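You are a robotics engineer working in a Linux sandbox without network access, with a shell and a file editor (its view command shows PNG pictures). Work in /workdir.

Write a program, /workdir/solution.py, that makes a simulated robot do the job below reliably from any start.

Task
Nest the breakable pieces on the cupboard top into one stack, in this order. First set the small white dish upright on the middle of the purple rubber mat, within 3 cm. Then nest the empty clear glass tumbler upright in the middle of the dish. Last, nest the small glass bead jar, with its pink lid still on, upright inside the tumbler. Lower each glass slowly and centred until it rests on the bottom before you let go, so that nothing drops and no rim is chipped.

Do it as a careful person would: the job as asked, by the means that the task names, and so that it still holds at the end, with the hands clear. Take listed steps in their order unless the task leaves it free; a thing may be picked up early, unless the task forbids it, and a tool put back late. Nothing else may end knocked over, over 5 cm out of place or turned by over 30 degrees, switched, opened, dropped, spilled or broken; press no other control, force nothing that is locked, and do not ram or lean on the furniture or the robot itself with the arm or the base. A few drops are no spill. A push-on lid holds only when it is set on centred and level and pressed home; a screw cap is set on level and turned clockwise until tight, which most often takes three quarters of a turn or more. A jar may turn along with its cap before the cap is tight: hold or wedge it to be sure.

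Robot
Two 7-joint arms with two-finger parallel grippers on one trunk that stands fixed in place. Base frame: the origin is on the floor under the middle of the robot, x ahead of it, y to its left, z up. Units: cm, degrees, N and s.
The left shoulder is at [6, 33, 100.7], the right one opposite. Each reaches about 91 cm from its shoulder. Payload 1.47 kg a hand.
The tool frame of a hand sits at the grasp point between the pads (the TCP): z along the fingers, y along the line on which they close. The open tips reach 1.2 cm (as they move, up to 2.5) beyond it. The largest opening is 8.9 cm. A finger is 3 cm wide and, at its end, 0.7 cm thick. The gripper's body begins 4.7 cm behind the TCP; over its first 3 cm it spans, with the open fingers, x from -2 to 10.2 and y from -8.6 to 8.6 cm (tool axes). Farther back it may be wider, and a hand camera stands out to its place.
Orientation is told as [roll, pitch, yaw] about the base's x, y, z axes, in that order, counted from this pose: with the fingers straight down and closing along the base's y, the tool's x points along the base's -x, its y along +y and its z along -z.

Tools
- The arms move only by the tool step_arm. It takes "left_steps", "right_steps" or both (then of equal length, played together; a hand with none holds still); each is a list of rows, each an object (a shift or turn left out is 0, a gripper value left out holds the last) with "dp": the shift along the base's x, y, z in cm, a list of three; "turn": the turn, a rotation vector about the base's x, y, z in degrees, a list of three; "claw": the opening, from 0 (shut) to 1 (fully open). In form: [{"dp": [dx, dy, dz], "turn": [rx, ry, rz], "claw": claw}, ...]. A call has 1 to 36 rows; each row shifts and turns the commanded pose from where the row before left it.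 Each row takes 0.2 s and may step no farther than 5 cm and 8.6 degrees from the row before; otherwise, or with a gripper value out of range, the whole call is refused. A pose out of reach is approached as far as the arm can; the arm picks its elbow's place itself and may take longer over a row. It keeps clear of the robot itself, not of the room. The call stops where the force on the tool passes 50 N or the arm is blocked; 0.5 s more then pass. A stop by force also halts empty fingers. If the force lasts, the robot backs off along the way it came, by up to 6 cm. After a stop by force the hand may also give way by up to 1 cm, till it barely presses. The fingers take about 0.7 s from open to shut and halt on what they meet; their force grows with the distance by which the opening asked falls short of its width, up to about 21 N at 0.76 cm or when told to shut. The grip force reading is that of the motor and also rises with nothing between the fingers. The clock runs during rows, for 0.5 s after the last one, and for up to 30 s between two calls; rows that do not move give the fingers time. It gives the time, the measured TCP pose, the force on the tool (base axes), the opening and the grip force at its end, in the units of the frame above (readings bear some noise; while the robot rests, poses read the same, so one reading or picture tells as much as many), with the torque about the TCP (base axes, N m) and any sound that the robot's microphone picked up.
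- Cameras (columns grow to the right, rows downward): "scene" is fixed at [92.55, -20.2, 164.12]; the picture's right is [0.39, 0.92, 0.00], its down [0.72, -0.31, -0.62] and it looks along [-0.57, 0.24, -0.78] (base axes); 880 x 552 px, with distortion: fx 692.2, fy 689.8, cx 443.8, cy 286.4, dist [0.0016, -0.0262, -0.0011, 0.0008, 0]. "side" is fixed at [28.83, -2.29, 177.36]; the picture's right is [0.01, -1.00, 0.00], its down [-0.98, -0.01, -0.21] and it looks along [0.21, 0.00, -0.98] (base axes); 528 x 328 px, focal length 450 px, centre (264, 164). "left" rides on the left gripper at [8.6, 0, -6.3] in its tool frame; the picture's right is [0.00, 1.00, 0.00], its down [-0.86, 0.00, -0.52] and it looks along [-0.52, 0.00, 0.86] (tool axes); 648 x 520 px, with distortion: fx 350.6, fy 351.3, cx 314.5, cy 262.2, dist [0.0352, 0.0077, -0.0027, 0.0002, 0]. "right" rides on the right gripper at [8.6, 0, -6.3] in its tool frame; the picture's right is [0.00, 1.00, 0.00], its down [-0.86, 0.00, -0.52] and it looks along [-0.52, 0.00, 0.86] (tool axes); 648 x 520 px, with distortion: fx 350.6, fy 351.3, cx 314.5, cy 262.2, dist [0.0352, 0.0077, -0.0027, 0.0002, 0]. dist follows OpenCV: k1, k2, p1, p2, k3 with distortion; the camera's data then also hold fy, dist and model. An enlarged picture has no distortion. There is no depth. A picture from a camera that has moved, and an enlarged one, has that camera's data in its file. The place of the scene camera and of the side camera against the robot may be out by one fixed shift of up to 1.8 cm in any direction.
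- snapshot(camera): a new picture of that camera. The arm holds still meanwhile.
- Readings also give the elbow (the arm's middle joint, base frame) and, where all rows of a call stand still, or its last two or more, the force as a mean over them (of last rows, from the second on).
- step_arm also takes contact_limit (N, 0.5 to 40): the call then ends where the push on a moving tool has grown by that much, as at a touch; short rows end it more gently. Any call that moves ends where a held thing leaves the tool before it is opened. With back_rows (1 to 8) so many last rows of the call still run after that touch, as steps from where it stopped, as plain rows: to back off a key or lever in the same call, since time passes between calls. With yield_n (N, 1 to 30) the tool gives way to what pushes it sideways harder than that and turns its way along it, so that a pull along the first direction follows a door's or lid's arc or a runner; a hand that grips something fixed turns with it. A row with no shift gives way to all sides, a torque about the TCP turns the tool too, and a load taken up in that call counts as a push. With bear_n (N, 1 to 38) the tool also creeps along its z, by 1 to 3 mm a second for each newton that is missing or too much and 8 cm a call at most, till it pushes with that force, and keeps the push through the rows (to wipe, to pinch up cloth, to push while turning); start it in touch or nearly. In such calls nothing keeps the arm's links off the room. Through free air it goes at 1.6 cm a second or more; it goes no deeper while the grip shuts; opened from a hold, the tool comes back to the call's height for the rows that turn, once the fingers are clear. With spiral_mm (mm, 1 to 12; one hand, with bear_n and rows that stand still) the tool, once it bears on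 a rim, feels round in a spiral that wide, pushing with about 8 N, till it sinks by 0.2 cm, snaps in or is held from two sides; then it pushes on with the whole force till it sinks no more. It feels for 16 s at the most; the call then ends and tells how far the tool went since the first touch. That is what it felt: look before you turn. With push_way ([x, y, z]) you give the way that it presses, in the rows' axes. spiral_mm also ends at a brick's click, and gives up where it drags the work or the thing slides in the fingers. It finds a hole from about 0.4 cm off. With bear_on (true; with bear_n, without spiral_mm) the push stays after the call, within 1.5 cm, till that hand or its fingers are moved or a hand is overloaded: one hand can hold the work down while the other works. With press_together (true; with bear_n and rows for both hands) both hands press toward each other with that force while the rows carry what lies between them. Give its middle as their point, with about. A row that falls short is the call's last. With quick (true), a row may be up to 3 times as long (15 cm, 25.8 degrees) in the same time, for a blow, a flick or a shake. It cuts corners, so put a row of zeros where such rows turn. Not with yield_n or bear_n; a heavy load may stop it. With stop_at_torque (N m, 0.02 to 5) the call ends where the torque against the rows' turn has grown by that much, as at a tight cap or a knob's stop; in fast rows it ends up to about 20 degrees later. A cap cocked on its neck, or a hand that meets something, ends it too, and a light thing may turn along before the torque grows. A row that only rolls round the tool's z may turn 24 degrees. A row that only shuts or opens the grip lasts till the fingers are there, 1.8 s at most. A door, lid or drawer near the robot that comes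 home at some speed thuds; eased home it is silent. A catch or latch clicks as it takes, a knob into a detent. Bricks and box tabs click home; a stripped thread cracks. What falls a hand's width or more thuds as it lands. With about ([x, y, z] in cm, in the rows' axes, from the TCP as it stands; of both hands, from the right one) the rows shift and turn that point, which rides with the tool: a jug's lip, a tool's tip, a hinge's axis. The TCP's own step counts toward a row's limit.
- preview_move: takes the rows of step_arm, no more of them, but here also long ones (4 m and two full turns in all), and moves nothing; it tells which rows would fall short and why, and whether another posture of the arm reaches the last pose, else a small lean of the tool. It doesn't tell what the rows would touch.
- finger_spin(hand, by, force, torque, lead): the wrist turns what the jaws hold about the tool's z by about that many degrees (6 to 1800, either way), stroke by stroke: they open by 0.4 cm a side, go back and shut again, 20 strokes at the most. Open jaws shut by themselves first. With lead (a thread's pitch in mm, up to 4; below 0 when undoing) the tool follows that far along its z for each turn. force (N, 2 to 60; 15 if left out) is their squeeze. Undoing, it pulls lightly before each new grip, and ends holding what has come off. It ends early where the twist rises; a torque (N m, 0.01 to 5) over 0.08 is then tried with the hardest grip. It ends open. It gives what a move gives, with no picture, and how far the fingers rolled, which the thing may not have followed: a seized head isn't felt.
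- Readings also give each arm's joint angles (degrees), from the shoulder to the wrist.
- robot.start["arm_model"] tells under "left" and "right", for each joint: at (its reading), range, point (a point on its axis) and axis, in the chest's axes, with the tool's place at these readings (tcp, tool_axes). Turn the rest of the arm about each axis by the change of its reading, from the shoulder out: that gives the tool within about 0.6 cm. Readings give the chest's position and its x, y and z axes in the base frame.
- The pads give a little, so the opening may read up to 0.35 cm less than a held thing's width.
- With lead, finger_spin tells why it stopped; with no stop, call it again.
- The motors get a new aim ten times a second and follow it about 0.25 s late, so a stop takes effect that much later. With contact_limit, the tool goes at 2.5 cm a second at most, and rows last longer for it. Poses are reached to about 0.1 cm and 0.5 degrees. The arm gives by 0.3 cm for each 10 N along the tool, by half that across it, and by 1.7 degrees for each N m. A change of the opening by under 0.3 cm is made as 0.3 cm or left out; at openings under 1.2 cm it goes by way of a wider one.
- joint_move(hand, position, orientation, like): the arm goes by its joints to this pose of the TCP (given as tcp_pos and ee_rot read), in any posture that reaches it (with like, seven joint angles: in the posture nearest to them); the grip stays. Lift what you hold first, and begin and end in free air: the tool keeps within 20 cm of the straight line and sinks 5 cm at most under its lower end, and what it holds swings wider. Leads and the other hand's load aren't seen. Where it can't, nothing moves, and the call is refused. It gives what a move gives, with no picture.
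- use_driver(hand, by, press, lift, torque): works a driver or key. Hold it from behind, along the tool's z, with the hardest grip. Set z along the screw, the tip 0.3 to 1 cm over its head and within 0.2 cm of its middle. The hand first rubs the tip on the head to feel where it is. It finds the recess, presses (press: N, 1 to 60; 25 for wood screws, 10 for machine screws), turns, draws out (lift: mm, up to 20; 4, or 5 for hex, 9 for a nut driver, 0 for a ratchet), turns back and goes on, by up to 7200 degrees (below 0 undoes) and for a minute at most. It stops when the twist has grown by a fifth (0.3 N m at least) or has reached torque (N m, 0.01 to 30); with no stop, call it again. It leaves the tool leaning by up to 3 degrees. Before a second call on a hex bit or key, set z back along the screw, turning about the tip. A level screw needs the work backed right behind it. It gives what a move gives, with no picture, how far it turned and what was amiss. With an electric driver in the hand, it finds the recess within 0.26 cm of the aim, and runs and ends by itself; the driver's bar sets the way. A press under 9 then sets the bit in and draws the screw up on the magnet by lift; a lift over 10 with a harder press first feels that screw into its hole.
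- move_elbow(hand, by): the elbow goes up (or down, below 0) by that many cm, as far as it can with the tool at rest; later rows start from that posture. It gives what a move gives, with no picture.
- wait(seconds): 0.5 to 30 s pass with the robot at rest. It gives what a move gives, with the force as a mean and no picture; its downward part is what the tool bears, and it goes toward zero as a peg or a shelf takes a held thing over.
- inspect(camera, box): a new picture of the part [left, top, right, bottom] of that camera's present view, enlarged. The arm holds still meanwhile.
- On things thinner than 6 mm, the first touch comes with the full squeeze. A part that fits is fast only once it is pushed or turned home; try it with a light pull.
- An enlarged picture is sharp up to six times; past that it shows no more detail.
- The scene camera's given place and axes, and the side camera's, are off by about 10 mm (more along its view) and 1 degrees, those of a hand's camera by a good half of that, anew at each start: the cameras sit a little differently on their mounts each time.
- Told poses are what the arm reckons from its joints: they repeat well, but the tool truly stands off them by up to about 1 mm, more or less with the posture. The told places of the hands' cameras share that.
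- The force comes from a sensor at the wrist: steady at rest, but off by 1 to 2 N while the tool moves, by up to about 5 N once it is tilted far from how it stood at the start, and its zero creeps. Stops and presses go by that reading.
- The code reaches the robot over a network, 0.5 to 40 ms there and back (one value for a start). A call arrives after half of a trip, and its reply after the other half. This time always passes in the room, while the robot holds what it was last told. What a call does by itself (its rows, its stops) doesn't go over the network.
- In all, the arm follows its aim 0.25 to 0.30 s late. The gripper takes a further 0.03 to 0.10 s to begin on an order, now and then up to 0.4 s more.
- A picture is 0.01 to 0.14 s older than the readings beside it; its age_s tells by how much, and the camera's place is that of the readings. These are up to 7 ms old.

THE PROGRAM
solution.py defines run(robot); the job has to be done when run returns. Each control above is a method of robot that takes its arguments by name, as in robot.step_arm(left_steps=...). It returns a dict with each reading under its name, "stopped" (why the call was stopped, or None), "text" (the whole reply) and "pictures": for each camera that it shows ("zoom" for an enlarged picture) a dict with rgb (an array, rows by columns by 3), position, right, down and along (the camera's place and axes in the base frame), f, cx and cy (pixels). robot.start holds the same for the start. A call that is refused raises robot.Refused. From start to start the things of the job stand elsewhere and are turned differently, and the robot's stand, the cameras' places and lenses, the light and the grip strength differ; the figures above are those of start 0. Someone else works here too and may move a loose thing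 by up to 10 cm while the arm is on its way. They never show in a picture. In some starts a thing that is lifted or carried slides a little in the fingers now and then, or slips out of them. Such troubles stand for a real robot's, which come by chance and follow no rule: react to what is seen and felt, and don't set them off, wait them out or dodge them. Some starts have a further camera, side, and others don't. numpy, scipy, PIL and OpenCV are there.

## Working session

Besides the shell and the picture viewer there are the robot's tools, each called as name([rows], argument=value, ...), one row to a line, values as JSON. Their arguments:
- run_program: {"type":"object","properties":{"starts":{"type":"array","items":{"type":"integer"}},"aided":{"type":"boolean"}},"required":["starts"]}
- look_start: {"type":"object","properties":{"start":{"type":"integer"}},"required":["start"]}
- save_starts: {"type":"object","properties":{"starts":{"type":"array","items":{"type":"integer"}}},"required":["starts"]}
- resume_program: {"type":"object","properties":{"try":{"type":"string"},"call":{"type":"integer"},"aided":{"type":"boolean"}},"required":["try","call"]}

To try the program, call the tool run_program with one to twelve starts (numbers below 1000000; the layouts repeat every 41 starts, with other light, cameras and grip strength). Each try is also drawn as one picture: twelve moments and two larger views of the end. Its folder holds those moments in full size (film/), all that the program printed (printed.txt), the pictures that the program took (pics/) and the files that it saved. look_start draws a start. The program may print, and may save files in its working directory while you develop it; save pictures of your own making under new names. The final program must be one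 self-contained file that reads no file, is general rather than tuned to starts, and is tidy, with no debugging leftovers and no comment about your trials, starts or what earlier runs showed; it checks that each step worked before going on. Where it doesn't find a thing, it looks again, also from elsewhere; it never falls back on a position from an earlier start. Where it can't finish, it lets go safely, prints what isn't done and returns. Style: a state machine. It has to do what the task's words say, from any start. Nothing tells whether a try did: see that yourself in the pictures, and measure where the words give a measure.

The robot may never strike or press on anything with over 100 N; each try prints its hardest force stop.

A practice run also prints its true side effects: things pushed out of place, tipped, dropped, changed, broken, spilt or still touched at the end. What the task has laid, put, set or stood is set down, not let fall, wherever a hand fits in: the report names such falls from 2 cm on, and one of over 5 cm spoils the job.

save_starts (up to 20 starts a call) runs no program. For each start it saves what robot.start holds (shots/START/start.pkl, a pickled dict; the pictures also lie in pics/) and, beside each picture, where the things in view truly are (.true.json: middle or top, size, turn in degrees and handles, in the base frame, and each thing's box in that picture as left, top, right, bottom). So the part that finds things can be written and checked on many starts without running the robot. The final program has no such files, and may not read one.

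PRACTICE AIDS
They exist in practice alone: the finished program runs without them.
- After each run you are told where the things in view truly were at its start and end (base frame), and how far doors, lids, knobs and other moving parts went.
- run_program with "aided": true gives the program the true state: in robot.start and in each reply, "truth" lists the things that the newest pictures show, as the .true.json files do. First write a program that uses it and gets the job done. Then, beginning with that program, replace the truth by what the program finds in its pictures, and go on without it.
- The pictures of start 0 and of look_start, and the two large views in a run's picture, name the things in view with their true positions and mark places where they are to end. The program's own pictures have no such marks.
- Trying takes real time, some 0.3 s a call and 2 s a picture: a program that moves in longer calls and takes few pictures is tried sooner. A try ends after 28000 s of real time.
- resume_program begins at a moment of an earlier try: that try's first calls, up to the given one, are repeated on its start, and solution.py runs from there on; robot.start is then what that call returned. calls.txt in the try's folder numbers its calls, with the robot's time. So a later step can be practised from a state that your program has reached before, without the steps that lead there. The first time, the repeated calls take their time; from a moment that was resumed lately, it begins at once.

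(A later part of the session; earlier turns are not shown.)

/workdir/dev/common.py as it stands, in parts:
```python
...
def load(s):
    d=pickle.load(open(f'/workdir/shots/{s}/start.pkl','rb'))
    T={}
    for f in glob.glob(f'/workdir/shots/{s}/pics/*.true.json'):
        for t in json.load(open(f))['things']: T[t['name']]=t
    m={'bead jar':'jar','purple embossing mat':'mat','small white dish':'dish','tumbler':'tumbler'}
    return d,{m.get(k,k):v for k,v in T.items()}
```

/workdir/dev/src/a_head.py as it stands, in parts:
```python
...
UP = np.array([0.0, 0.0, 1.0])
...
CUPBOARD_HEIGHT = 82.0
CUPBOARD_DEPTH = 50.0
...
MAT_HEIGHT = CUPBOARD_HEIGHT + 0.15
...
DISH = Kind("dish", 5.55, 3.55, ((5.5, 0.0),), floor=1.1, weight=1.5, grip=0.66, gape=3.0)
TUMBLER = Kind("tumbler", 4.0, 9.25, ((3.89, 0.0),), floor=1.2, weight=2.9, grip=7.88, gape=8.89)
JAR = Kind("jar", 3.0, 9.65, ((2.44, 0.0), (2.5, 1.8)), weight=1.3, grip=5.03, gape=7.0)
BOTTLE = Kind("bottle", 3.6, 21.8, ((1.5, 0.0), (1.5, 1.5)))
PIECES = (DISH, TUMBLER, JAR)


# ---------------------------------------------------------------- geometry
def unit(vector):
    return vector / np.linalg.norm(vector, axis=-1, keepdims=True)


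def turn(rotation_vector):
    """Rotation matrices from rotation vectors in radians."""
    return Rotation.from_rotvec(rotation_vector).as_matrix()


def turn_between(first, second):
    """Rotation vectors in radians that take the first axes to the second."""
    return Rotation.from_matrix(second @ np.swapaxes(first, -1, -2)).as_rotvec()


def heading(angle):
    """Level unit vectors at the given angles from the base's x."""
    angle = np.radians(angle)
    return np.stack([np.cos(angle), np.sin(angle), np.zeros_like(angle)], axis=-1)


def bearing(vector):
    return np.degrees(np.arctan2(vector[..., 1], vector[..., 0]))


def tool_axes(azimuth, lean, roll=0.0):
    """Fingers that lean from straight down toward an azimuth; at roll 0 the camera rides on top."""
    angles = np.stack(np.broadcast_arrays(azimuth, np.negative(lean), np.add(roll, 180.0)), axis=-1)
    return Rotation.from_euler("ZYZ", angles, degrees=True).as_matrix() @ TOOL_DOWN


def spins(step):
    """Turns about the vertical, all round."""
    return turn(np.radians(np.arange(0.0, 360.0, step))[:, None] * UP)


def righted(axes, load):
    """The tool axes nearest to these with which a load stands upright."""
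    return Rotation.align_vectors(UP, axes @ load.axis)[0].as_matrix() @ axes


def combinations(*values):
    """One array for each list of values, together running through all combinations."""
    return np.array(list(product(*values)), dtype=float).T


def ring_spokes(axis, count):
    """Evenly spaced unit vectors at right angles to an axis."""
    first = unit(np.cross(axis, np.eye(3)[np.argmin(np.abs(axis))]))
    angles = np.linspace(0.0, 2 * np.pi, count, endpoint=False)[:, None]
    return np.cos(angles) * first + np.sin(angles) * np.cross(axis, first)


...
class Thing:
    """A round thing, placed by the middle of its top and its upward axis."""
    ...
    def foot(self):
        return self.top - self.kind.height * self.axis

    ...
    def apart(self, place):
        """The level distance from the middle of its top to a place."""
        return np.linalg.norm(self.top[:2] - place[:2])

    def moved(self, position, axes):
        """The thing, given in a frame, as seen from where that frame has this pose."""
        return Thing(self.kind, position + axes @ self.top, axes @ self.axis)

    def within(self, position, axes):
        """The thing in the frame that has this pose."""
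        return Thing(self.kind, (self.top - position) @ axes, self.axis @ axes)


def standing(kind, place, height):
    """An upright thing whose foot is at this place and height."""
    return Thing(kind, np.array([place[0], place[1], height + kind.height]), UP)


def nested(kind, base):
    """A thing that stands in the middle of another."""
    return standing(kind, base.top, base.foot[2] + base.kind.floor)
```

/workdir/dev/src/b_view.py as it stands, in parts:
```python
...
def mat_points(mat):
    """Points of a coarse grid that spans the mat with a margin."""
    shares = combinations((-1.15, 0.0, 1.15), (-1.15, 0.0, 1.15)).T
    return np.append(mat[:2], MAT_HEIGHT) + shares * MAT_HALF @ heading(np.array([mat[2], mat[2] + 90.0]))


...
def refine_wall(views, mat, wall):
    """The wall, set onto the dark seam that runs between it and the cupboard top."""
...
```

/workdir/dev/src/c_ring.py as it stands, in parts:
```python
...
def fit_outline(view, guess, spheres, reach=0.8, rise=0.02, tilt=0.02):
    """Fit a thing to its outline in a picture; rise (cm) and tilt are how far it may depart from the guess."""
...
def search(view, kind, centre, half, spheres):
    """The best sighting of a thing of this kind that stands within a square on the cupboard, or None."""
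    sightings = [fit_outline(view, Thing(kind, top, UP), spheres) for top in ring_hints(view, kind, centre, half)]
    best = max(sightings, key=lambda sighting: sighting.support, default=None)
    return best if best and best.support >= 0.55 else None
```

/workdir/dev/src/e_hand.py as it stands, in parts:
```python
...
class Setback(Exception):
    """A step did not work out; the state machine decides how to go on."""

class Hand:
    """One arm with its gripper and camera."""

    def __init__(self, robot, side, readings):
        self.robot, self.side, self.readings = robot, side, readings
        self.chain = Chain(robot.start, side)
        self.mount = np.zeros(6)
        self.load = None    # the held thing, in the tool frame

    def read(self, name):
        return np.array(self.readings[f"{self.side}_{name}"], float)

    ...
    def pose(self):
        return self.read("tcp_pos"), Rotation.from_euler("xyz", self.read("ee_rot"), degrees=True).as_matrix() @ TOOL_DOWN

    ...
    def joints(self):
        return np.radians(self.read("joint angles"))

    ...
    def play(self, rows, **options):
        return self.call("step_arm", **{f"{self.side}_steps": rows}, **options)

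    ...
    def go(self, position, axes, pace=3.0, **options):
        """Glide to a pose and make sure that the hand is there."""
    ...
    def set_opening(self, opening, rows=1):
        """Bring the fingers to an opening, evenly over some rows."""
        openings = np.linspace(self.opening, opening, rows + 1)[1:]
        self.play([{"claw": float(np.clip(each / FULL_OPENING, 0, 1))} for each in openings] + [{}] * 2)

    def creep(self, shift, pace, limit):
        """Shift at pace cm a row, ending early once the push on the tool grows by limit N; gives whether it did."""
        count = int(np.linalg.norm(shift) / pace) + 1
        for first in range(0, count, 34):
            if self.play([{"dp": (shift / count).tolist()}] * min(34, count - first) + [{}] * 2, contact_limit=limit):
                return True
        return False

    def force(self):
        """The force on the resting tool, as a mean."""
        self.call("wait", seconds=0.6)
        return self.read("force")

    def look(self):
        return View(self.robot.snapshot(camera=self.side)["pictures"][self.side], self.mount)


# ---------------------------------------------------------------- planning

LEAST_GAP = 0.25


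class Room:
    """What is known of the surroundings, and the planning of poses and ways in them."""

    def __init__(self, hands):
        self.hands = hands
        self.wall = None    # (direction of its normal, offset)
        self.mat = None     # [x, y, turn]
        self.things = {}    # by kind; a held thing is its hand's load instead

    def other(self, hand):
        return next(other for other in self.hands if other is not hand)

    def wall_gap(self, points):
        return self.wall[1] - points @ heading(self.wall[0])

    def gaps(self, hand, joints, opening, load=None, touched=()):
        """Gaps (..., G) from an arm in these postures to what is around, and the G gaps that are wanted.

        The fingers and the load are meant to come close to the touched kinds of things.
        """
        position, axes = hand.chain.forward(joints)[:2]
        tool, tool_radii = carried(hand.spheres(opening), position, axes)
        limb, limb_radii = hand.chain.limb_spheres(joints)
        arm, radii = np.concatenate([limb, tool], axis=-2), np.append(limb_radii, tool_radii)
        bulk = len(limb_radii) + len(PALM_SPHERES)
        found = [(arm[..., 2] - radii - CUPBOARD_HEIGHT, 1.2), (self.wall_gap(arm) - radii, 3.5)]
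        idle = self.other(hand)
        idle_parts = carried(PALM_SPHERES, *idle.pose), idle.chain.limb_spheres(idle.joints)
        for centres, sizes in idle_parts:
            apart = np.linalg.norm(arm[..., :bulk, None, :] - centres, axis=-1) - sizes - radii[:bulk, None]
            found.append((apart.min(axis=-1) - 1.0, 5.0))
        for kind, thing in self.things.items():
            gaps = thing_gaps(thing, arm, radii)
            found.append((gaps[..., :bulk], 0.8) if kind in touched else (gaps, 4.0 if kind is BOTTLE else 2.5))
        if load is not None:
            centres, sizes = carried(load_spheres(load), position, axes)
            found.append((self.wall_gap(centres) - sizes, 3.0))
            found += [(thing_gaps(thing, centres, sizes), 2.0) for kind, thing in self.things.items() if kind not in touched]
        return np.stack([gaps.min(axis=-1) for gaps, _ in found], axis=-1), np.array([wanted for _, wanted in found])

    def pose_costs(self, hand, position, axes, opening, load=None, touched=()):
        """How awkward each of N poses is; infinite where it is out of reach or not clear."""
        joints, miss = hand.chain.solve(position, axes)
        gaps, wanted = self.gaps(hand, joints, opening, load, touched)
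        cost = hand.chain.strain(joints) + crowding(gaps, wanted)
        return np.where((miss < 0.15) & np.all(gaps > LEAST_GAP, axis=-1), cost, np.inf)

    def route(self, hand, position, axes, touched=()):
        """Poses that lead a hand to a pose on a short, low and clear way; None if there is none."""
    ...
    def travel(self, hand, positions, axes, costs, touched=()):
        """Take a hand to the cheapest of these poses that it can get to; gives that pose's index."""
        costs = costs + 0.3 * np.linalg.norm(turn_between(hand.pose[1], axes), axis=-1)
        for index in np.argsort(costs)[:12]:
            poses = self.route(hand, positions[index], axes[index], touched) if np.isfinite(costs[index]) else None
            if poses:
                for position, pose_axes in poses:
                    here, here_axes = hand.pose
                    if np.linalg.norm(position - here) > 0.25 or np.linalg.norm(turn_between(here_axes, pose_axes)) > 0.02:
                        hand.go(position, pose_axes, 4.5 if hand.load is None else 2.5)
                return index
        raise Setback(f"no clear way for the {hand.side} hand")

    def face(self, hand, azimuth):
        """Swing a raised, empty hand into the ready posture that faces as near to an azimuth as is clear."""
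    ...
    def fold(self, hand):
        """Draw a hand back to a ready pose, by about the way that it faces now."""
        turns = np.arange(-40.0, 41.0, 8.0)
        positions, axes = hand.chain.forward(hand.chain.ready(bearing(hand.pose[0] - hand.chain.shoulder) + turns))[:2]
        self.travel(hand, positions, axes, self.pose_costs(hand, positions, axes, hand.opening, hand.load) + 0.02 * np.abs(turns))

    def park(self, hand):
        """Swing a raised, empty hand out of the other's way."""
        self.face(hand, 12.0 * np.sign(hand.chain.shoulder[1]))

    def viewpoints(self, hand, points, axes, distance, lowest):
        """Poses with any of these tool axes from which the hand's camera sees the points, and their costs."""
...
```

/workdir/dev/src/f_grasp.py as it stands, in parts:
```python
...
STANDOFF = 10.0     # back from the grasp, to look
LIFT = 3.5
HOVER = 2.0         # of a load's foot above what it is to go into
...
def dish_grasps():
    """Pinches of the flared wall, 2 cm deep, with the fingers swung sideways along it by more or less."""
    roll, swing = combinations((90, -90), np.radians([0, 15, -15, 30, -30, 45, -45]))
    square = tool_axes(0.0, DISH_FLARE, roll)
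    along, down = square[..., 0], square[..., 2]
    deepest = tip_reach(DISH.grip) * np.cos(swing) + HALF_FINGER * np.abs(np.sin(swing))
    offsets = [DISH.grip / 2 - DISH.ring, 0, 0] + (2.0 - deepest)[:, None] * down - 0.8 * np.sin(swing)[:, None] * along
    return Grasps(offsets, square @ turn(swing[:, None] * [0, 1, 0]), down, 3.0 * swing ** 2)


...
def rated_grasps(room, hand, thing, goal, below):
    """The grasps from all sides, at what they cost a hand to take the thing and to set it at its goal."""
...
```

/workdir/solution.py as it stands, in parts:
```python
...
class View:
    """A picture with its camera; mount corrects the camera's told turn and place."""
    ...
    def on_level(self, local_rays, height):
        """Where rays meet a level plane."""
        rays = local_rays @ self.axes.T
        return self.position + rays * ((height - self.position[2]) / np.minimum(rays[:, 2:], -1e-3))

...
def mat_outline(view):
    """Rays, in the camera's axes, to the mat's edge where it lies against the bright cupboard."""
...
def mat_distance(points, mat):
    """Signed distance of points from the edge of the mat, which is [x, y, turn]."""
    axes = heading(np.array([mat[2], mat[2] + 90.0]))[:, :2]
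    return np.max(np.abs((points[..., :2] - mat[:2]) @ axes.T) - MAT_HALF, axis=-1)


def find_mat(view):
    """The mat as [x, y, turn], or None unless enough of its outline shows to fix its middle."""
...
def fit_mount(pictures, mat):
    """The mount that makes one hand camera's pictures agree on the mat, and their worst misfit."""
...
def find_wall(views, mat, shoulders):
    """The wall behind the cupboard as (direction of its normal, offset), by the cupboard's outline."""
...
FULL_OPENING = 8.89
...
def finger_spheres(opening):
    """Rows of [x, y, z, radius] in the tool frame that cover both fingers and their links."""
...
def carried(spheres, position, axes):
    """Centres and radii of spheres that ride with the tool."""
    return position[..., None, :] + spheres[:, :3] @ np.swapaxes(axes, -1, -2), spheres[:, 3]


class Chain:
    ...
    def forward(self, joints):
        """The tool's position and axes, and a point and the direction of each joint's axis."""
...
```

```bash
cd /workdir && sed -i 's/down, 3.0 \* swing \*\* 2)/down, 3.0 * np.abs(swing))/' dev/src/f_grasp.py && python - <<'EOF'
s=open('dev/src/e_hand.py').read()
s=s.replace('''    def gaps(self, hand, joints''','''    def settled(self, kind, place):
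        """A thing as it would stand at a place: in the piece that goes below it, on the mat or on the bare top."""
        base = self.things.get(BELOW.get(kind))
        if base is not None and base.apart(place) < base.kind.radius:
            return standing(kind, place, base.foot[2] + base.kind.floor)
        return standing(kind, place, MAT_HEIGHT if mat_distance(place, self.mat) < 0 else CUPBOARD_HEIGHT)

    def locate(self, view, kind, spheres):
        """A thing as a picture shows it: where it was, else in the piece that goes below it, else wherever it is found."""
        known, base = self.things.get(kind), self.things.get(BELOW.get(kind))
        if known is not None:
            sighting = fit_outline(view, known, spheres)
            if sighting.sure or sighting.in_sight < 0.35:
                return sighting.thing if sighting.sure else None
        places = [] if base is None else [base.top]
        found = search(view, kind, *((self.mat, 65.0) if known is None else (known.top, 16.0)), spheres)
        if found and 0.0 < self.wall_gap(found.thing.top) < CUPBOARD_DEPTH:
            places.append(found.thing.top)
        sightings = [fit_outline(view, self.settled(kind, place), spheres) for place in places]
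        best = max(sightings, key=lambda sighting: sighting.support, default=None)
        return best.thing if best and best.support >= 0.5 else None

    def observe(self, hand, view):
        """Bring the known places up to date from a hand's newest picture; gives the kinds that it shows."""
        spheres, seen = carried(hand.blinds, *hand.pose), set()
        for kind in PIECES + (BOTTLE,):
            thing = None if hand.load and hand.load.kind is kind else self.locate(view, kind, spheres)
            if thing is not None:
                self.things[kind] = thing
                seen.add(kind)
        return seen

    def gaps(self, hand, joints''')
s=s.replace('''        for index in np.argsort(costs)[:12]:
            poses = self.route(hand, positions[index], axes[index], touched) if np.isfinite(costs[index]) else None
''','''        ranking = np.argsort(costs)[:np.isfinite(costs).sum()]
        for index in np.append(ranking[:5], ranking[5:65:5]):
            poses = self.route(hand, positions[index], axes[index], touched)
''')
s=s.replace('''    def park(self, hand):''','''    def view(self, hand, points, leans, rolls, distance):
        """Take a picture of some points from about a distance, with a raised, empty hand."""
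        axes = tool_axes(bearing(points.mean(axis=0) - hand.chain.shoulder), *combinations(leans, rolls))
        self.travel(hand, *self.viewpoints(hand, points, axes, distance, CLEAR_HEIGHT))
        return hand.look()

    def park(self, hand):''')
s=s.replace("LEAST_GAP = 0.25\n","LEAST_GAP = 0.25\nCLEAR_HEIGHT = 108.0    # a TCP this high is above all that stands on the cupboard\n")
open('dev/src/e_hand.py','w').write(s)
s=open('dev/src/a_head.py').read()
s=s.replace("PIECES = (DISH, TUMBLER, JAR)\n","PIECES = (DISH, TUMBLER, JAR)\nBELOW = {TUMBLER: DISH, JAR: TUMBLER}\n")
open('dev/src/a_head.py','w').write(s)
EOF
cat > dev/src/g_job.py <<'EOF'
# ---------------------------------------------------------------- the state machine

MOST_SETBACKS = 14
OFF_CENTRE = {DISH: 2.0, TUMBLER: 1.0, JAR: 0.8}
STEPS = {DISH: "set the dish on the middle of the mat", TUMBLER: "nest the tumbler in the dish",
         JAR: "nest the jar in the tumbler"}


class Job:
    """Each state is a method that gives the next state; a Setback in any of them leads to recover."""

    def __init__(self, robot):
        readings = dict(robot.start)
        self.robot = robot
        self.hands = [Hand(robot, side, readings) for side in ("left", "right")]
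        self.room = Room(self.hands)
        self.uncalibrated = list(self.hands)
        self.stacked = 0        # pieces that were seen in their place
        self.setbacks = []      # the side of the hand that met each one
        self.hand = None        # the hand that is out of its parking place
        self.kind = None        # the piece that is being moved
        self.grasp = None       # its offset, axes and entry
        self.origins = {}       # where each piece stood before it was first taken
        self.aside = False      # whether the piece goes back there instead of into the stack
        self.base_seen = False  # whether its place was seen since the hand last set out for it

    def run(self):
        state = self.orient
        while state is not None:
            try:
                state = state()
            except (Setback, self.robot.Refused) as setback:
                print(f"Setback in {state.__name__}: {setback}")
                self.setbacks.append(self.hand and self.hand.side)
                state = self.after_setback(state)
        undone = [STEPS[kind] for kind in PIECES[self.stacked:]]
        print("Not done: " + "; ".join(undone) + "." if undone else "Done: dish, tumbler and jar are nested on the mat.")

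    def after_setback(self, state):
        if state == self.give_up:
            return None
        return self.recover if len(self.setbacks) < MOST_SETBACKS and self.room.wall else self.give_up

    def goal(self):
        """The piece that is being moved, as it is to stand."""
        if self.aside:
            return self.origins[self.kind]
        return self.stack_place(self.kind)

    def stack_place(self, kind):
        return standing(kind, self.room.mat, MAT_HEIGHT) if kind is DISH else nested(kind, self.room.things[BELOW[kind]])

    def below(self):
        """The kinds that the piece goes into."""
        return () if self.aside else PIECES[:PIECES.index(self.kind)]

    def employ(self, hand, place):
        """Make this the hand at work, with the other one parked; from its own parking place it turns toward a place."""
        if self.hand is not hand:
            self.dismiss()
            self.hand = hand
            self.room.face(hand, bearing(place[:2] - hand.chain.shoulder[:2]))

    def dismiss(self):
        if self.hand is not None:
            self.room.fold(self.hand)
            self.room.park(self.hand)
            self.hand = None

    def nearest_hand(self, place):
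        return min(self.hands, key=lambda hand: np.linalg.norm(place[:2] - hand.chain.shoulder[:2])
                   + 15.0 * self.setbacks.count(hand.side) - 10.0 * (hand is self.hand))

    # ------------------------------------------------------------ getting to know the place

    def orient(self):
        """Find the mat and the wall; failing that, look again with the hands turned on the spot."""
        views = [View(self.robot.start["pictures"][name]) for name in ("left", "right", "scene")]
        for _ in range(4):
            mat = next((mat for mat in map(find_mat, views) if mat is not None), None)
            wall = None if mat is None else find_wall(views, mat, np.array([hand.chain.shoulder for hand in self.hands]))
            if wall is not None:
                self.room.mat, self.room.wall = mat, wall
                for hand in self.hands:
                    self.room.park(hand)
                return self.calibrate
            for hand in self.hands:
                position, axes = hand.pose
                hand.go(position + 2.0 * UP, turn(-np.sign(hand.joints[6]) * hand.chain.forward(hand.joints)[3][6]) @ axes)
            views = [hand.look() for hand in self.hands] + [View(self.robot.snapshot(camera="scene")["pictures"]["scene"])]
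        raise Setback("the mat or the cupboard's edges were not found")

    def calibrate(self):
        """Learn how a hand's camera truly sits, from three differently turned views of the mat."""
        if not self.uncalibrated:
            return self.choose
        room, hand = self.room, min(self.uncalibrated, key=lambda hand: hand is not self.hand)
        self.employ(hand, room.mat)
        views = []
        for leans, rolls in (((35, 50), (0,)), ((5, 15, 30, 45), (-70, -50)), ((5, 15, 30, 45), (70, 50))):
            views.append(room.view(hand, mat_points(room.mat), leans, rolls, 34.0))
            mat = find_mat(views[-1])
            room.mat = room.mat if mat is None else mat
        mount, mat, misfit = fit_mount([view.picture for view in views], room.mat)
        if misfit > 0.06:
            raise Setback(f"the {hand.side} camera's views of the mat do not agree")
        hand.mount, room.mat = mount, mat
        self.uncalibrated.remove(hand)
        room.wall = refine_wall([View(view.picture, mount) for view in views], mat, room.wall)
        return self.calibrate

    def survey(self):
        """Look over the cupboard top, first widely and then part by part, until all things are found."""
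        room = self.room
        back, along = heading(room.wall[0]), heading(room.wall[0] - 90.0)
        middle = np.append(room.mat[:2], CUPBOARD_HEIGHT + 8.0)
        wide = [(23.0, shift, 22.0, 48.0) for shift in (20.0, 40.0, -5.0)]
        close = [(gap, shift, 13.0, 34.0) for shift in (25.0, 45.0, 5.0, -15.0) for gap in (34.0, 14.0)]
        for number, (gap, shift, half, distance) in enumerate(wide + close):
            centre = middle + (room.wall_gap(middle) - gap) * back + shift * along
            points = centre + half * combinations((-1, 0, 1), (-1, 0, 1)).T @ [along, back]
            hand = self.nearest_hand(centre)
            self.employ(hand, centre)
            try:
                room.observe(hand, room.view(hand, points, (25, 35, 45, 55, 65), (0,), distance))
            except NoWay:
                continue
            if all(kind in room.things for kind in PIECES) and (BOTTLE in room.things or number >= 1):
                return self.choose
        raise Setback("not found: " + ", ".join(kind.name for kind in PIECES if kind not in room.things))

    # ------------------------------------------------------------ taking a piece

    def choose(self):
        """Pick the next piece, a hand and a grasp, and bring the hand to where it looks along that grasp."""
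        room = self.room
        if self.stacked == len(PIECES):
            self.dismiss()
            return None
        if any(kind not in room.things for kind in PIECES):
            return self.survey
        self.dismiss()
        self.kind, self.aside = PIECES[self.stacked], False
        for upper in PIECES[self.stacked + 1:]:
            if upper in self.origins and room.things[upper].apart(room.things[self.kind].top) < self.kind.radius:
                self.kind, self.aside = upper, True
        thing = room.things[self.kind]
        rated = {hand: rated_grasps(room, hand, thing, self.goal(), self.below()) for hand in self.hands}
        hand = min(rated, key=lambda hand: rated[hand].costs.min() + self.setbacks.count(hand.side))
        grasps = rated[hand]
        if not np.isfinite(grasps.costs.min()):
            raise Setback(f"no hand can reach the {self.kind.name} and its place")
        self.employ(hand, thing.top)
        hand.set_opening(self.kind.gape)
        index = room.travel(hand, thing.top + grasps.offsets - STANDOFF * grasps.entries, grasps.axes, grasps.costs)
        self.grasp = grasps.offsets[index], grasps.axes[index], grasps.entries[index]
        return self.approach

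    def approach(self):
        """Close in on the piece in stages, looking before each."""
        room, hand, kind = self.room, self.hand, self.kind
        offset, axes, entry = self.grasp
        for back, tolerance in ((0.55 * STANDOFF, 1.5), (0.0, 0.6)):
            before = room.things[kind]
            if kind not in room.observe(hand, hand.look()):
                return self.look_again
            if room.things[kind].apart(before.top) > tolerance:
                print(f"The {kind.name} is not where it was; planning anew.")
                hand.creep(-2.0 * entry, 0.5, 4.0)
                return self.choose
            hand.go(room.things[kind].top + offset - back * entry, axes, 0.8, contact_limit=4.0)
        return self.grip

    def look_again(self):
        """Look from above at the surroundings of a piece that is not where it should be."""
        room, hand, kind = self.room, self.hand, self.kind
        place = room.things[kind].top
        points = place + 11.0 * ring_spokes(UP, 8)
        for leans, rolls in (((30, 45, 60), (0,)), ((15, 30, 45), (-60, 60))):
            view = room.view(hand, points, leans, rolls, 34.0)
            if kind in room.observe(hand, view):
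                return self.choose
        del room.things[kind]
        raise Setback(f"the {kind.name} is no longer where it was")

    def grip(self):
        """Close the fingers, lift the piece and make sure that it came along."""
        room, hand, kind = self.room, self.hand, self.kind
        empty = hand.force()[2]
        hand.set_opening(kind.grip - 1.0, rows=5)
        if abs(hand.opening - kind.grip) > 0.45:
            raise Setback(f"the fingers closed to {hand.opening:.1f} cm, not on the {kind.name}")
        thing = room.things.pop(kind)
        self.origins.setdefault(kind, thing)
        hand.take(thing)
        position, axes = hand.pose
        hand.go(position + LIFT * UP, axes, 0.8)
        if empty - hand.force()[2] < 0.5 * kind.weight:
            raise Setback(f"the hand does not feel the weight of the {kind.name}")
        hand.regard_load(hand.look())
        self.base_seen = False
        return self.carry

    # ------------------------------------------------------------ setting it down

    def hover_height(self):
        """How far above its goal the piece is held to be clear of what it goes into."""
        return max([self.room.things[kind].top[2] + HOVER - self.goal().foot[2] for kind in self.below()] + [LIFT])

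    def base_points(self):
        return mat_points(self.room.mat) if self.kind is DISH else self.room.things[BELOW[self.kind]].rim

    def carry(self):
        """Bring the piece, upright, to just above its place."""
        room, hand = self.room, self.hand
        axes = spins(10.0) @ righted(hand.pose[1], hand.load)
        setting = self.goal().top - axes @ hand.load.top
        hovering = setting + self.hover_height() * UP
        costs = sum(room.pose_costs(hand, positions, axes, self.kind.gape, touched=self.below())
                    for positions in (setting, hovering))
        room.travel(hand, hovering, axes, costs)
        return self.centre

    def centre(self):
        """Look at the piece and at its place, and set the one upright over the middle of the other."""
        room, hand = self.room, self.hand
        before, view = self.goal(), hand.look()
        hand.regard_load(view)
        if not (self.sees_base(view) or self.base_seen):
            return self.seek_base
        position, axes = self.setting_pose()
        if self.goal().apart(before.top) > 1.5 or np.linalg.norm(turn_between(hand.pose[1], axes)) > 0.15:
            return self.carry
        hand.go(position + self.hover_height() * UP, axes, 0.5)
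        return self.lower

    def setting_pose(self):
        axes = righted(self.hand.pose[1], self.hand.load)
        return self.goal().top - axes @ self.hand.load.top, axes

    def sees_base(self, view):
        """Whether a picture shows the place for the piece, which is then known anew."""
        room = self.room
        seen = room.observe(self.hand, view)
        if self.aside:
            return True
        if self.kind is not DISH:
            return BELOW[self.kind] in seen
        mat, edge = find_mat(view), view.on_level(mat_outline(view), MAT_HEIGHT)
        room.mat = room.mat if mat is None else mat
        return len(edge) > 0 and np.mean(np.abs(mat_distance(edge, room.mat)) < 0.5) > 0.5

    def seek_base(self):
        """Hold the piece aside to get a view of its place: first from close by, then from farther off."""
        room, hand = self.room, self.hand
        lowest = hand.pose[0][2] - 0.5
        for distance, margin in ((22.0, 0.0), (30.0, 6.0), (38.0, 10.0)):
            points = self.base_points()
            points = points + margin * unit(points - points.mean(axis=0) + 1e-6)
            axes = turn(np.radians([[0.0], [-30.0], [30.0]]) * UP) @ hand.pose[1]
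            room.travel(hand, *room.viewpoints(hand, points, axes, distance, lowest))
            if self.sees_base(hand.look()):
                self.base_seen = True
                return self.carry
        raise Setback(f"the place for the {self.kind.name} was not found")

    def lower(self):
        """Lower the piece slowly until what lies below it bears its weight, at the height where it should."""
        hand, kind = self.hand, self.kind
        self.base_seen = False
        free = hand.force()
        for _ in range(30):
            left = hand.pose[0][2] - self.setting_pose()[0][2]
            push = hand.force() - free
            if push[2] > 0.8 * kind.weight:
                if left < 0.45:
                    return self.release
                if not hand.regard_load(hand.look()):
                    raise Setback(f"the {kind.name} came to rest {left:.1f} cm too high")
            elif left < -0.5:
                if not hand.regard_load(hand.look()):
                    raise Setback(f"nothing bears the {kind.name}")
            elif np.linalg.norm(push[:2]) > 1.0:
                hand.play([{"dp": (0.1 * unit(push * [1, 1, 0])).tolist()}, {}, {}])
            elif left > 0.7:
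                hand.creep(-(left - 0.5) * UP, 0.2, 2.5)
            elif push[2] > 0.3:
                hand.play([{"dp": [0.0, 0.0, -0.04]}, {}, {}])
            else:
                hand.creep(-(left + 0.55) * UP, 0.05, 1.5)
            hand.check_hold()
        raise Setback(f"the {kind.name} did not come to rest")

    def release(self):
        """Open the fingers slowly and raise them clear."""
        self.let_go()
        return self.verify

    def let_go(self):
        hand = self.hand
        held, hand.load = hand.load.moved(*hand.pose), None
        self.room.things[held.kind] = self.room.settled(held.kind, held.top)
        hand.set_opening(held.kind.gape, rows=5)
        if hand.creep(6.0 * UP, 0.5, 4.0):
            raise Setback(f"the fingers caught on the {held.kind.name}")

    def verify(self):
        """Look at the stack and count the pieces that are in their place."""
        room, hand = self.room, self.hand
        hand.set_opening(FULL_OPENING)
        wanted, seen, mat_seen = set(PIECES[:PIECES.index(self.kind) + 1]), set(), False
        for leans, rolls in (((15, 30, 45), (-30, 0, 30)), ((15, 30, 45), (-70, -50)), ((15, 30, 45), (70, 50))):
            view = room.view(hand, mat_points(room.mat), leans, rolls, 34.0)
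            mat = find_mat(view)
            if mat is not None:
                room.mat, mat_seen = mat, True
            seen |= room.observe(hand, view)
            if mat_seen and wanted <= seen:
                break
        for kind in wanted - seen:
            del room.things[kind]
        self.stacked = self.count_stacked()
        if self.stacked < len(wanted) and not self.aside:
            raise Setback(f"the {PIECES[self.stacked].name} is not in its place")
        return self.choose

    def count_stacked(self):
        for count, kind in enumerate(PIECES):
            thing = self.room.things.get(kind)
            if thing is None or thing.apart(self.stack_place(kind).top) > OFF_CENTRE[kind]:
                return count
        return len(PIECES)

    # ------------------------------------------------------------ when things go wrong

    def recover(self):
        """Get the hand clear; a piece that is still held is tried anew, and put back if that fails too often."""
        hand = self.hand
        if hand is None:
            return self.calibrate
        if hand.load is not None and hand.holds():
            self.aside = self.aside or len(self.setbacks) % 3 == 0
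            self.base_seen = False
            rise = self.setting_pose()[0][2] + self.hover_height() - hand.pose[0][2]
            if hand.load.moved(*hand.pose).apart(self.goal().top) < 3.0 and rise > 0:
                hand.creep(rise * UP, 0.3, 6.0)
            return self.carry
        if hand.load is not None:
            self.let_go()
            return self.look_again
        if hand.pose[0][2] < CLEAR_HEIGHT - 10.0:
            hand.set_opening(max(self.kind.gape, hand.opening), rows=3)
            hand.creep(6.0 * UP, 0.5, 6.0)
        return self.calibrate

    def give_up(self):
        """Set a held piece down on whatever is under it, let go and draw the hand back."""
        hand = self.hand
        if hand is not None and hand.load is not None:
            if hand.holds():
                hand.creep((CUPBOARD_HEIGHT - 0.5 - hand.load.moved(*hand.pose).foot[2]) * UP, 0.15, 2.5)
            self.let_go()
        self.dismiss()


def run(robot):
    Job(robot).run()
EOF
python - <<'EOF'
s=open('dev/src/e_hand.py').read()
s=s.replace('''class Hand:''','''class NoWay(Setback):
    """No pose that would serve can be got to; nothing has moved."""


class Hand:''')
s=s.replace('raise Setback(f"no clear way','raise NoWay(f"no clear way')
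s=s.replace('''        self.load = None    # the held thing, in the tool frame
''','''        self.load = None    # the held thing, in the tool frame
        self.looks = None   # the same as the camera shows it, which is a little off
''')
s=s.replace('''self.mount)

''','''self.mount)

    def holds(self):
        return abs(self.opening - self.load.kind.grip) < 0.45

    def check_hold(self):
        if not self.holds():
            raise Setback(f"the {self.load.kind.name} has slipped out of the fingers")

    def fit_load(self, view, guess, **freedom):
        fingers = carried(finger_spheres(self.opening) + [0, 0, 0, 0.1], *self.pose)
        return fit_outline(view, guess.moved(*self.pose), fingers, **freedom)

    def take(self, thing):
        """Note how a thing that has just been gripped, and still stands, lies in the hand."""
        self.load = thing.within(*self.pose)
        if thing.kind is not DISH:
            self.load.top[1] = 0.0
        self.looks = self.fit_load(self.look(), self.load, rise=0.3, tilt=2.0).thing.within(*self.pose)

    def regard_load(self, view):
        """See whether the load has slid in the fingers, and note how it lies now."""
        self.check_hold()
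        sighting = self.fit_load(view, self.looks, reach=1.2, rise=1.0, tilt=8.0)
        looks = sighting.thing.within(*self.pose)
        shift, swing = looks.top - self.looks.top, looks.axis - self.looks.axis
        if not sighting.sure or (np.linalg.norm(shift) < 0.25 and np.linalg.norm(swing) < 0.05):
            return False
        self.load, self.looks = Thing(looks.kind, self.load.top + shift, unit(self.load.axis + swing)), looks
        return True

''')
open('dev/src/e_hand.py','w').write(s)
EOF
cat > dev/debug.py <<'EOF'


# ======================= practice logging (not part of the final program)
import pickle as _pk, time as _tm
np.set_printoptions(precision=2, suppress=True, linewidth=200)
_LOG = []; _SHOTS = []; _T = {}; _J = []
def _log(*a):
    _LOG.append(f"{_J[0].hands[0].readings['clock']:6.1f} " + " ".join(str(x) for x in a)); open('log.txt', 'w').write("\n".join(_LOG) + "\n")
_N = {'small white dish': DISH, 'tumbler': TUMBLER, 'bead jar': JAR}
def _truth(reply):
    for t in reply.get('truth') or []:
        old = _T.get(t['name']); _T[t['name']] = t
def _tt(kind):
    t = next((v for k, v in _T.items() if _N.get(k) is kind), None)
    if t is None: return None
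    return np.array(t['centre']) + UP * (kind.height - t['size'][2] / 2), t['tilt'], t['foot_top_z'][0]
class _Robot:
    def __init__(s, r): s.r = r; s.start = r.start; s.Refused = r.Refused; s.n = 0
    def __getattr__(s, name):
        def f(**k):
            s.n += 1
            rep = getattr(s.r, name)(**k); _truth(rep)
            if name == 'snapshot':
                h = next((h for h in _J[0].hands if h.side == k['camera']), None)
                if h: _SHOTS.append(dict(n=s.n, state=_J[1], pic=rep['pictures'][h.side], truth=rep.get('truth'), pose=h.pose, opening=h.opening, side=h.side, mount=h.mount, load=h.load and (h.load.kind.name, h.load.top.copy(), h.load.axis.copy())))
            if rep.get('stopped') or 'sound' in rep.get('text', '') or 'heard' in rep.get('text', ''):
                _log('   #%d' % s.n, name, 'STOP', rep.get('stopped'), [l for l in rep['text'].split('\n') if ':' not in l or 'sound' in l or 'hear' in l])
            if name == 'wait' and _J[1] in ('lower',):
                h = _J[0].hand; _log('      F', np.array(rep[h.side + '_force']), 'z', rep[h.side + '_tcp_pos'][2], 'left %.2f' % (rep[h.side + '_tcp_pos'][2] - _J[0].setting_pose()[0][2]), 'w', rep[h.side + '_width'], _tt(_J[0].kind))
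            return rep
        return f
def _wrap(cls, name, after):
    old = getattr(cls, name)
    def new(self, *a, **k):
        r = old(self, *a, **k); after(self, r, *a, **k); return r
    setattr(cls, name, new)
def _obs(room, seen, hand, view):
    _log('   #%d seen' % _J[2].n, *[f"{k.name} {room.things[k].top if _tt(k) is None else room.things[k].top - _tt(k)[0]} d{np.linalg.norm(view.position - room.things[k].top):.0f} |" for k in PIECES + (BOTTLE,) if k in seen])
_wrap(Room, 'observe', _obs)
def _ld(hand, r, *a):
    th = hand.load.moved(*hand.pose); t = _tt(th.kind)
    _log('   #%d load' % _J[2].n, r, 'top', th.top if t is None else th.top - t[0], 'tilt %.1f' % th.tilt, 'true tilt,foot', t and t[1:], 'foot %.2f' % th.foot[2], 'w', hand.opening)
_wrap(Hand, 'take', _ld); _wrap(Hand, 'regard_load', _ld)
def _fl(hand, r, view, guess, **k):
    th = r.thing.within(*hand.pose); _log('      fit', th.top - guess.top, np.degrees(th.axis - guess.axis), '%.2f/%.2f' % (r.support, r.in_sight))
_wrap(Hand, 'fit_load', _fl)
def _state(name):
    old = getattr(Job, name)
    def new(self):
        _J[1] = name; h = self.hand
        _log(f'#{_J[2].n}', name, self.kind and self.kind.name, *([h.side, h.pose[0], 'az %.0f lean %.0f' % (bearing(h.pose[1][:, 2]), np.degrees(np.arccos(np.clip(-h.pose[1][2, 2], -1, 1)))), np.degrees(h.joints).round()] if h else []))
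        try: return old(self)
        except Exception as e:
            _log('   !!', repr(e)); raise
    new.__name__ = name
    setattr(Job, name, new)
for _n in 'orient calibrate survey choose approach look_again grip carry centre seek_base lower release verify recover give_up'.split(): _state(_n)
def run(robot):
    r = _Robot(robot); job = Job(r); _J[:] = [job, None, r]; _truth(robot.start); t0 = _tm.time()
    try: job.run()
    finally:
        _log('end; real %.0f s' % (_tm.time() - t0), 'wall', job.room.wall, [h.mount for h in job.hands])
        _pk.dump([s for s in _SHOTS if s['state'] != 'calibrate'], open('shots.pkl', 'wb'))
EOF
cat > dev/build.sh <<'EOF'
#!/bin/bash
cd /workdir; cat dev/src/[a-z]_*.py > solution.py; [ "$1" = debug ] && cat dev/debug.py >> solution.py; python -m py_compile solution.py; rm -rf __pycache__; wc -l solution.py
EOF
chmod +x dev/build.sh; dev/build.sh debug; df -h /workdir | tail -1
```

```text
1458 solution.py
/dev/vda        252G  1.9G   80G   3% /
```

run_program(starts=[32], aided=true)

```text
start 32: the program ran to its end; ended at 526 s after 394 calls; force stops 0; side effects: none; picture: runs/013_start32/film.png
truly, at the start (base frame, cm): small white dish middle [63.6, -24.1, 83.8], turned -48.0 degrees; purple embossing mat middle [45.2, 7.0, 82.1], turned 155.0 degrees; tumbler middle [63.1, 18.0, 86.6], turned 75.0 degrees; bead jar middle [62.7, -3.0, 86.6], turned -6.0 degrees; bead jar lid middle [62.6, -3.0, 90.9], turned -6.0 degrees
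truly, at the end (base frame, cm): small white dish middle [45.1, 7.0, 83.9], turned -46.0 degrees; purple embossing mat middle [45.2, 7.0, 82.1], turned 155.0 degrees; tumbler middle [62.9, 17.8, 86.6], turned 73.0 degrees; bead jar middle [62.7, -3.0, 86.6], turned -6.0 degrees
Setback in lower: the tumbler came to rest 0.6 cm too high
Setback in lower: the tumbler came to rest 0.6 cm too high
Setback in lower: the tumbler came to rest 0.6 cm too high
Setback in lower: the tumbler came to rest 0.6 cm too high
Setback in lower: the tumbler did not come to rest
Setback in lower: the tumbler came to rest 0.6 cm too high
Setback in lower: the tumbler came to rest 0.6 cm too high
Setback in lower: the tumbler came to rest 0.6 cm too high
Setback in lower: the tumbler came to rest 0.6 cm too high
Setback in lower: the tumbler came to rest 0.6 cm too high
Setback in lower: the tumbler came to rest 0.6 cm too high
Setback in lower: the tumbler came to rest 0.6 cm too high
Setback in lower: the tumbler came to rest 0.6 cm too high
Setback in lower: the tumbler came to rest 0.6 cm too high
Not done: nest the tumbler in the dish; nest the jar in the tumbler.
```

```bash
cd /workdir && head -90 runs/013_start32/log.txt | cut -c1-260; tail -1 runs/013_start32/log.txt; du -sh runs/013_start32
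```

```text
   0.0 #0 orient None
   7.3 #2 calibrate None
  18.8 #12 calibrate None left [ 44.6   14.74 115.16] az -34 lean 15 [ 23. -20.   1. 111.   3.  74.  40.]
  37.3 #25 calibrate None right [ 38.05   8.64 115.11] az 46 lean 15 [ 36.  -2.  17.  93.  -1.  74. -42.]
  37.3 #25 choose None right [ 38.05   8.64 115.11] az 46 lean 15 [ 36.  -2.  17.  93.  -1.  74. -42.]
  37.3 #25 survey None right [ 38.05   8.64 115.11] az 46 lean 15 [ 36.  -2.  17.  93.  -1.  74. -42.]
  41.3    #28 seen tumbler [-0.08 -0.18 -0.01] d51 | jar [-0.07 -0.03  0.04] d47 | bottle [ 95.85  -8.36 103.81] d48 |
  44.1    #31 seen tumbler [-0.27 -0.26 -0.02] d57 | jar [-0.22 -0.18  0.03] d46 | bottle [ 95.58  -8.52 103.82] d46 |
  52.1    #38 seen dish [ 0.1  -0.08  0.  ] d68 | tumbler [-0.09  0.09 -0.04] d49 | jar [-0.01  0.04  0.02] d52 |
  52.1 #38 choose None left [ 48.65  17.53 128.4 ] az -20 lean 25 [ 19. -15.   1.  88.   0.  82.  -0.]
  63.4 #45 approach dish left [ 60.57 -15.68  95.23] az -70 lean 22 [38. 40.  1. 69. 14. 53. 53.]
  63.4    #46 seen dish [-0.03 -0.05 -0.02] d22 |
  66.6    #48 seen dish [-0.02 -0.09 -0.03] d19 |
  70.3 #49 grip dish left [ 61.73 -19.17  85.91] az -70 lean 22 [40. 54.  1. 61. 13. 47. 53.]
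  74.2       fit [ 0.08  0.05 -0.04] [ 0.88 -0.2  -0.07] 0.67/0.78
  74.2    #52 load None top [-0.12 -0.09 -0.03] tilt 0.0 true tilt,foot (0, 82.0) foot 81.97 w 0.7
  77.7       fit [-0.01 -0.02 -0.05] [-0.14  0.13  0.05] 0.71/0.78
  77.7    #55 load False top [-0.06 -0.15 -0.1 ] tilt 0.1 true tilt,foot (0, 85.4) foot 85.40 w 0.7
  77.7 #55 carry dish left [ 61.81 -19.11  89.35] az -70 lean 22 [40. 52.  1. 58. 13. 51. 54.]
  86.8 #59 centre dish left [43.45 11.99 89.57] az -70 lean 22 [ 29. -10.  -4. 146.  29.  32.  22.]
  86.8       fit [ 0.04 -0.02 -0.01] [-0.17  0.39  0.15] 0.56/0.78
  86.8    #60 load False top [-0.12 -0.15 -0.05] tilt 0.2 true tilt,foot (0, 85.6) foot 85.65 w 0.7
  86.8    #60 seen
  88.1 #61 lower dish left [43.29 11.99 89.62] az -70 lean 22 [ 29. -11.  -4. 146.  29.  32.  22.]
  88.1       F [ 0.3 -0.1 -1.2] z 89.62 left 3.53 w 0.7 (array([45.2 ,  7.1 , 89.25]), 0, 85.7)
  89.2       F [ 0.2 -0.1 -1.1] z 89.62 left 3.53 w 0.7 (array([45.2 ,  7.1 , 89.25]), 0, 85.7)
  94.5       F [ 0.3 -0.3 -0.8] z 86.57 left 0.48 w 0.7 (array([45.3 ,  7.1 , 86.25]), 0, 82.6)
  96.8       F [ 0.4 -0.2 -0.8] z 86.53 left 0.44 w 0.7 (array([45.3 ,  7.1 , 86.15]), 1, 82.5)
  99.1       F [ 0.3 -0.4 -0.6] z 86.49 left 0.40 w 0.7 (array([45.3 ,  7.1 , 86.15]), 1, 82.5)
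 101.4       F [ 0.3 -0.4 -0.9] z 86.45 left 0.36 w 0.7 (array([45.3 ,  7.1 , 86.05]), 1, 82.5)
 102.5    #72 step_arm STOP stopped in row 8 (left hand): the force on the tool changed by as much as was asked; the commanded pose now lies on the row's line, as far along as the tool got []
 104.7       F [ 0.1 -0.4 -1.2] z 86.08 left -0.01 w 0.7 (array([45.3 ,  7.1 , 85.75]), 0, 82.1)
 105.8    #74 step_arm STOP stopped in row 3 (left hand): the force on the tool changed by as much as was asked; the commanded pose now lies on the row's line, as far along as the tool got []
 106.9       F [ 0.3 -0.5 -0.7] z 86.05 left -0.04 w 0.7 (array([45.3 ,  7.1 , 85.75]), 0, 82.1)
 109.2       F [ 0.2 -0.3 -0.8] z 86.05 left -0.04 w 0.7 (array([45.3 ,  7.1 , 85.75]), 0, 82.1)
 111.5       F [ 0.  -0.3 -0.3] z 86.04 left -0.05 w 0.7 (array([45.3 ,  7.1 , 85.75]), 0, 82.1)
 113.8       F [-0.1 -0.1  1.9] z 86.01 left -0.08 w 0.7 (array([45.3 ,  7.1 , 85.75]), 0, 82.1)
 114.9 #81 release dish left [43.34 12.04 86.01] az -70 lean 22 [ 31.  -6.  -5. 148.  35.  26.  16.]
 121.5 #83 verify dish left [43.3  12.04 91.92] az -70 lean 22 [ 28. -13.  -4. 144.  25.  36.  26.]
 125.8    #87 seen dish [-0.03 -0.07  0.01] d40 | tumbler [-0.02  0.09 -0.05] d35 | jar [0.   0.1  0.02] d37 |
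 125.8 #87 choose dish left [ 46.    11.27 115.71] az -34 lean 15 [ 25. -15.   2. 106.   2.  74.  23.]
 135.3 #94 approach tumbler left [63.1  18.02 98.77] az 80 lean 0 [14. 23.  1. 83. -1. 74.  5.]
 135.3    #95 seen dish [-0.04 -0.12 -0.01] d36 | tumbler [ 0.04 -0.   -0.03] d18 |
 138.5    #97 seen dish [-0.1  -0.16 -0.04] d33 | tumbler [ 0.01 -0.01  0.01] d14 |
 142.1 #98 grip tumbler left [63.23 17.99 88.83] az -28 lean 0 [14. 27.  2. 94. -1. 59.  6.]
 145.2       fit [ 0.74  0.15 -0.57] [-0.51 -1.87  0.02] 0.33/0.51
 145.2    #101 load None top [0.02 0.04 0.01] tilt 0.0 true tilt,foot (0, 82.0) foot 82.01 w 7.88
 148.8       fit [ 0.32 -0.16 -0.44] [3.2  1.7  0.05] 0.33/0.47
 148.8    #104 load True top [0.3  0.13 0.42] tilt 3.6 true tilt,foot (1, 85.4) foot 85.94 w 7.88
 148.8 #104 carry tumbler left [63.17 17.98 92.32] az -88 lean 1 [13. 25.  2. 91. -0. 64.  5.]
 155.1 #108 centre tumbler left [45.1   6.64 94.  ] az -35 lean 4 [ 24.  -1.  10. 123.   0.  54.  24.]
 155.1       fit [ 1.38 -0.28 -1.51] [ 5.85 -0.68  0.6 ] 0.09/0.31
 155.1    #109 load False top [0.08 0.27 0.5 ] tilt 0.4 true tilt,foot (3, 86.8) foot 87.60 w 7.88
 155.1    #109 seen dish [-0.13 -0.02 -0.02] d18 |
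 156.4 #110 lower tumbler left [45.09  6.79 94.02] az -43 lean 4 [ 24.  -1.  10. 124.   1.  53.  24.]
 156.4       F [ 0.2 -0.3 -2.7] z 94.02 left 4.45 w 7.88 (array([45.1 ,  6.7 , 96.45]), 4, 86.8)
 157.5       F [ 0.2 -0.2 -2.7] z 94.02 left 4.45 w 7.88 (array([45.1 ,  6.7 , 96.45]), 4, 86.8)
 158.6    #113 step_arm STOP stopped in row 22 (left hand): the force on the tool changed by as much as was asked; the commanded pose now lies on the row's line, as far along as the tool got []
 163.5       F [ 0.5  0.5 -1.1] z 90.28 left 0.71 w 7.88 (array([45.2 ,  6.8 , 92.65]), 4, 83.1)
 165.8       F [ 0.2  0.3 -0.5] z 90.26 left 0.69 w 7.88 (array([45.2 ,  6.8 , 92.65]), 4, 83.1)
 168.1       F [ 0.3  0.2 -0.6] z 90.25 left 0.68 w 7.88 (array([45.2 ,  6.8 , 92.65]), 4, 83.1)
 170.4       F [ 0.1 -0.1 -0.4] z 90.23 left 0.66 w 7.88 (array([45.2 ,  6.8 , 92.65]), 4, 83.0)
 172.7       F [0.3 0.2 2.1] z 90.21 left 0.64 w 7.92 (array([45.2 ,  6.8 , 92.65]), 4, 83.0)
 173.8       fit [0.02 0.01 0.01] [-0.99  0.17 -0.04] 0.34/0.47
 173.8    #123 load False top [0.06 0.37 0.41] tilt 0.5 true tilt,foot (4, 83.0) foot 83.81 w 7.92
 173.8    !! Setback('the tumbler came to rest 0.6 cm too high')
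 173.8 #123 recover tumbler left [45.19  6.89 90.21] az -44 lean 4 [ 24.   2.  10. 127.   1.  47.  24.]
 177.4 #124 carry tumbler left [45.16  6.86 93.82] az -43 lean 4 [ 24.  -1.  10. 124.   1.  53.  24.]
 177.4 #125 centre tumbler left [45.16  6.86 93.82] az -43 lean 4 [ 24.  -1.  10. 124.   1.  53.  24.]
 177.4       fit [ 1.15 -0.56 -1.17] [2.87 8.78 0.92] 0.17/0.35
 177.4    #126 load False top [0.04 0.32 0.42] tilt 0.3 true tilt,foot (4, 86.6) foot 87.42 w 7.88
 177.4    #126 seen dish [-0.03 -0.05 -0.01] d18 |
 178.8 #127 lower tumbler left [45.11  6.77 94.05] az -43 lean 4 [ 24.  -1.  10. 124.   1.  53.  24.]
 178.8       F [-0.1 -0.1 -2.6] z 94.05 left 4.46 w 7.88 (array([45.1 ,  6.7 , 96.45]), 4, 86.8)
 179.9       F [-0.3 -0.1 -2.7] z 94.05 left 4.46 w 7.88 (array([45.1 ,  6.7 , 96.45]), 4, 86.8)
 181.1    #130 step_arm STOP stopped in row 22 (left hand): the force on the tool changed by as much as was asked; the commanded pose now lies on the row's line, as far along as the tool got []
 185.9       F [ 0.   0.2 -1.7] z 90.29 left 0.70 w 7.88 (array([45.2 ,  6.7 , 92.65]), 4, 83.1)
 187.0    #132 step_arm STOP stopped in row 4 (left hand): the force on the tool changed by as much as was asked; the commanded pose now lies on the row's line, as far along as the tool got []
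 188.4       F [ 0.   0.3 -1.4] z 90.28 left 0.69 w 7.88 (array([45.2 ,  6.7 , 92.65]), 4, 83.1)
 190.7       F [ 0.   0.1 -1. ] z 90.25 left 0.66 w 7.88 (array([45.2 ,  6.7 , 92.65]), 4, 83.0)
 193.0       F [ 0.   0.2 -0.3] z 90.22 left 0.63 w 7.88 (array([45.2 ,  6.7 , 92.65]), 4, 83.0)
 195.3       F [ 0.2  0.2 -0.6] z 90.22 left 0.63 w 7.88 (array([45.2 ,  6.8 , 92.65]), 4, 83.0)
 197.6       F [0.3 0.3 2.1] z 90.19 left 0.60 w 7.92 (array([45.2 ,  6.8 , 92.65]), 4, 83.0)
 198.8       fit [ 0.03  0.01 -0.03] [-0.27  0.02 -0.01] 0.35/0.47
 198.8    #142 load False top [0.06 0.34 0.39] tilt 0.5 true tilt,foot (4, 83.0) foot 83.79 w 7.92
 198.8    !! Setback('the tumbler came to rest 0.6 cm too high')
 198.8 #142 recover tumbler left [45.19  6.86 90.19] az -44 lean 4 [ 24.   2.  10. 127.   1.  47.  24.]
 202.4 #143 carry tumbler left [45.14  6.82 93.99] az -43 lean 4 [ 23.  -1.  10. 124.   1.  53.  24.]
 202.4 #144 centre tumbler left [45.14  6.82 93.99] az -43 lean 4 [ 23.  -1.  10. 124.   1.  53.  24.]
 202.4       fit [ 1.01 -0.54 -1.04] [3.12 7.64 0.77] 0.22/0.41
 525.5 end; real 647 s wall (np.float64(45.0), np.float64(69.76335633770438)) [array([-0.  , -0.01, -0.01, -0.63, -0.52, -1.2 ]), array([ 0.  , -0.01, -0.  ,  0.18, -0.12, -0.26])]
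64M	runs/013_start32
```

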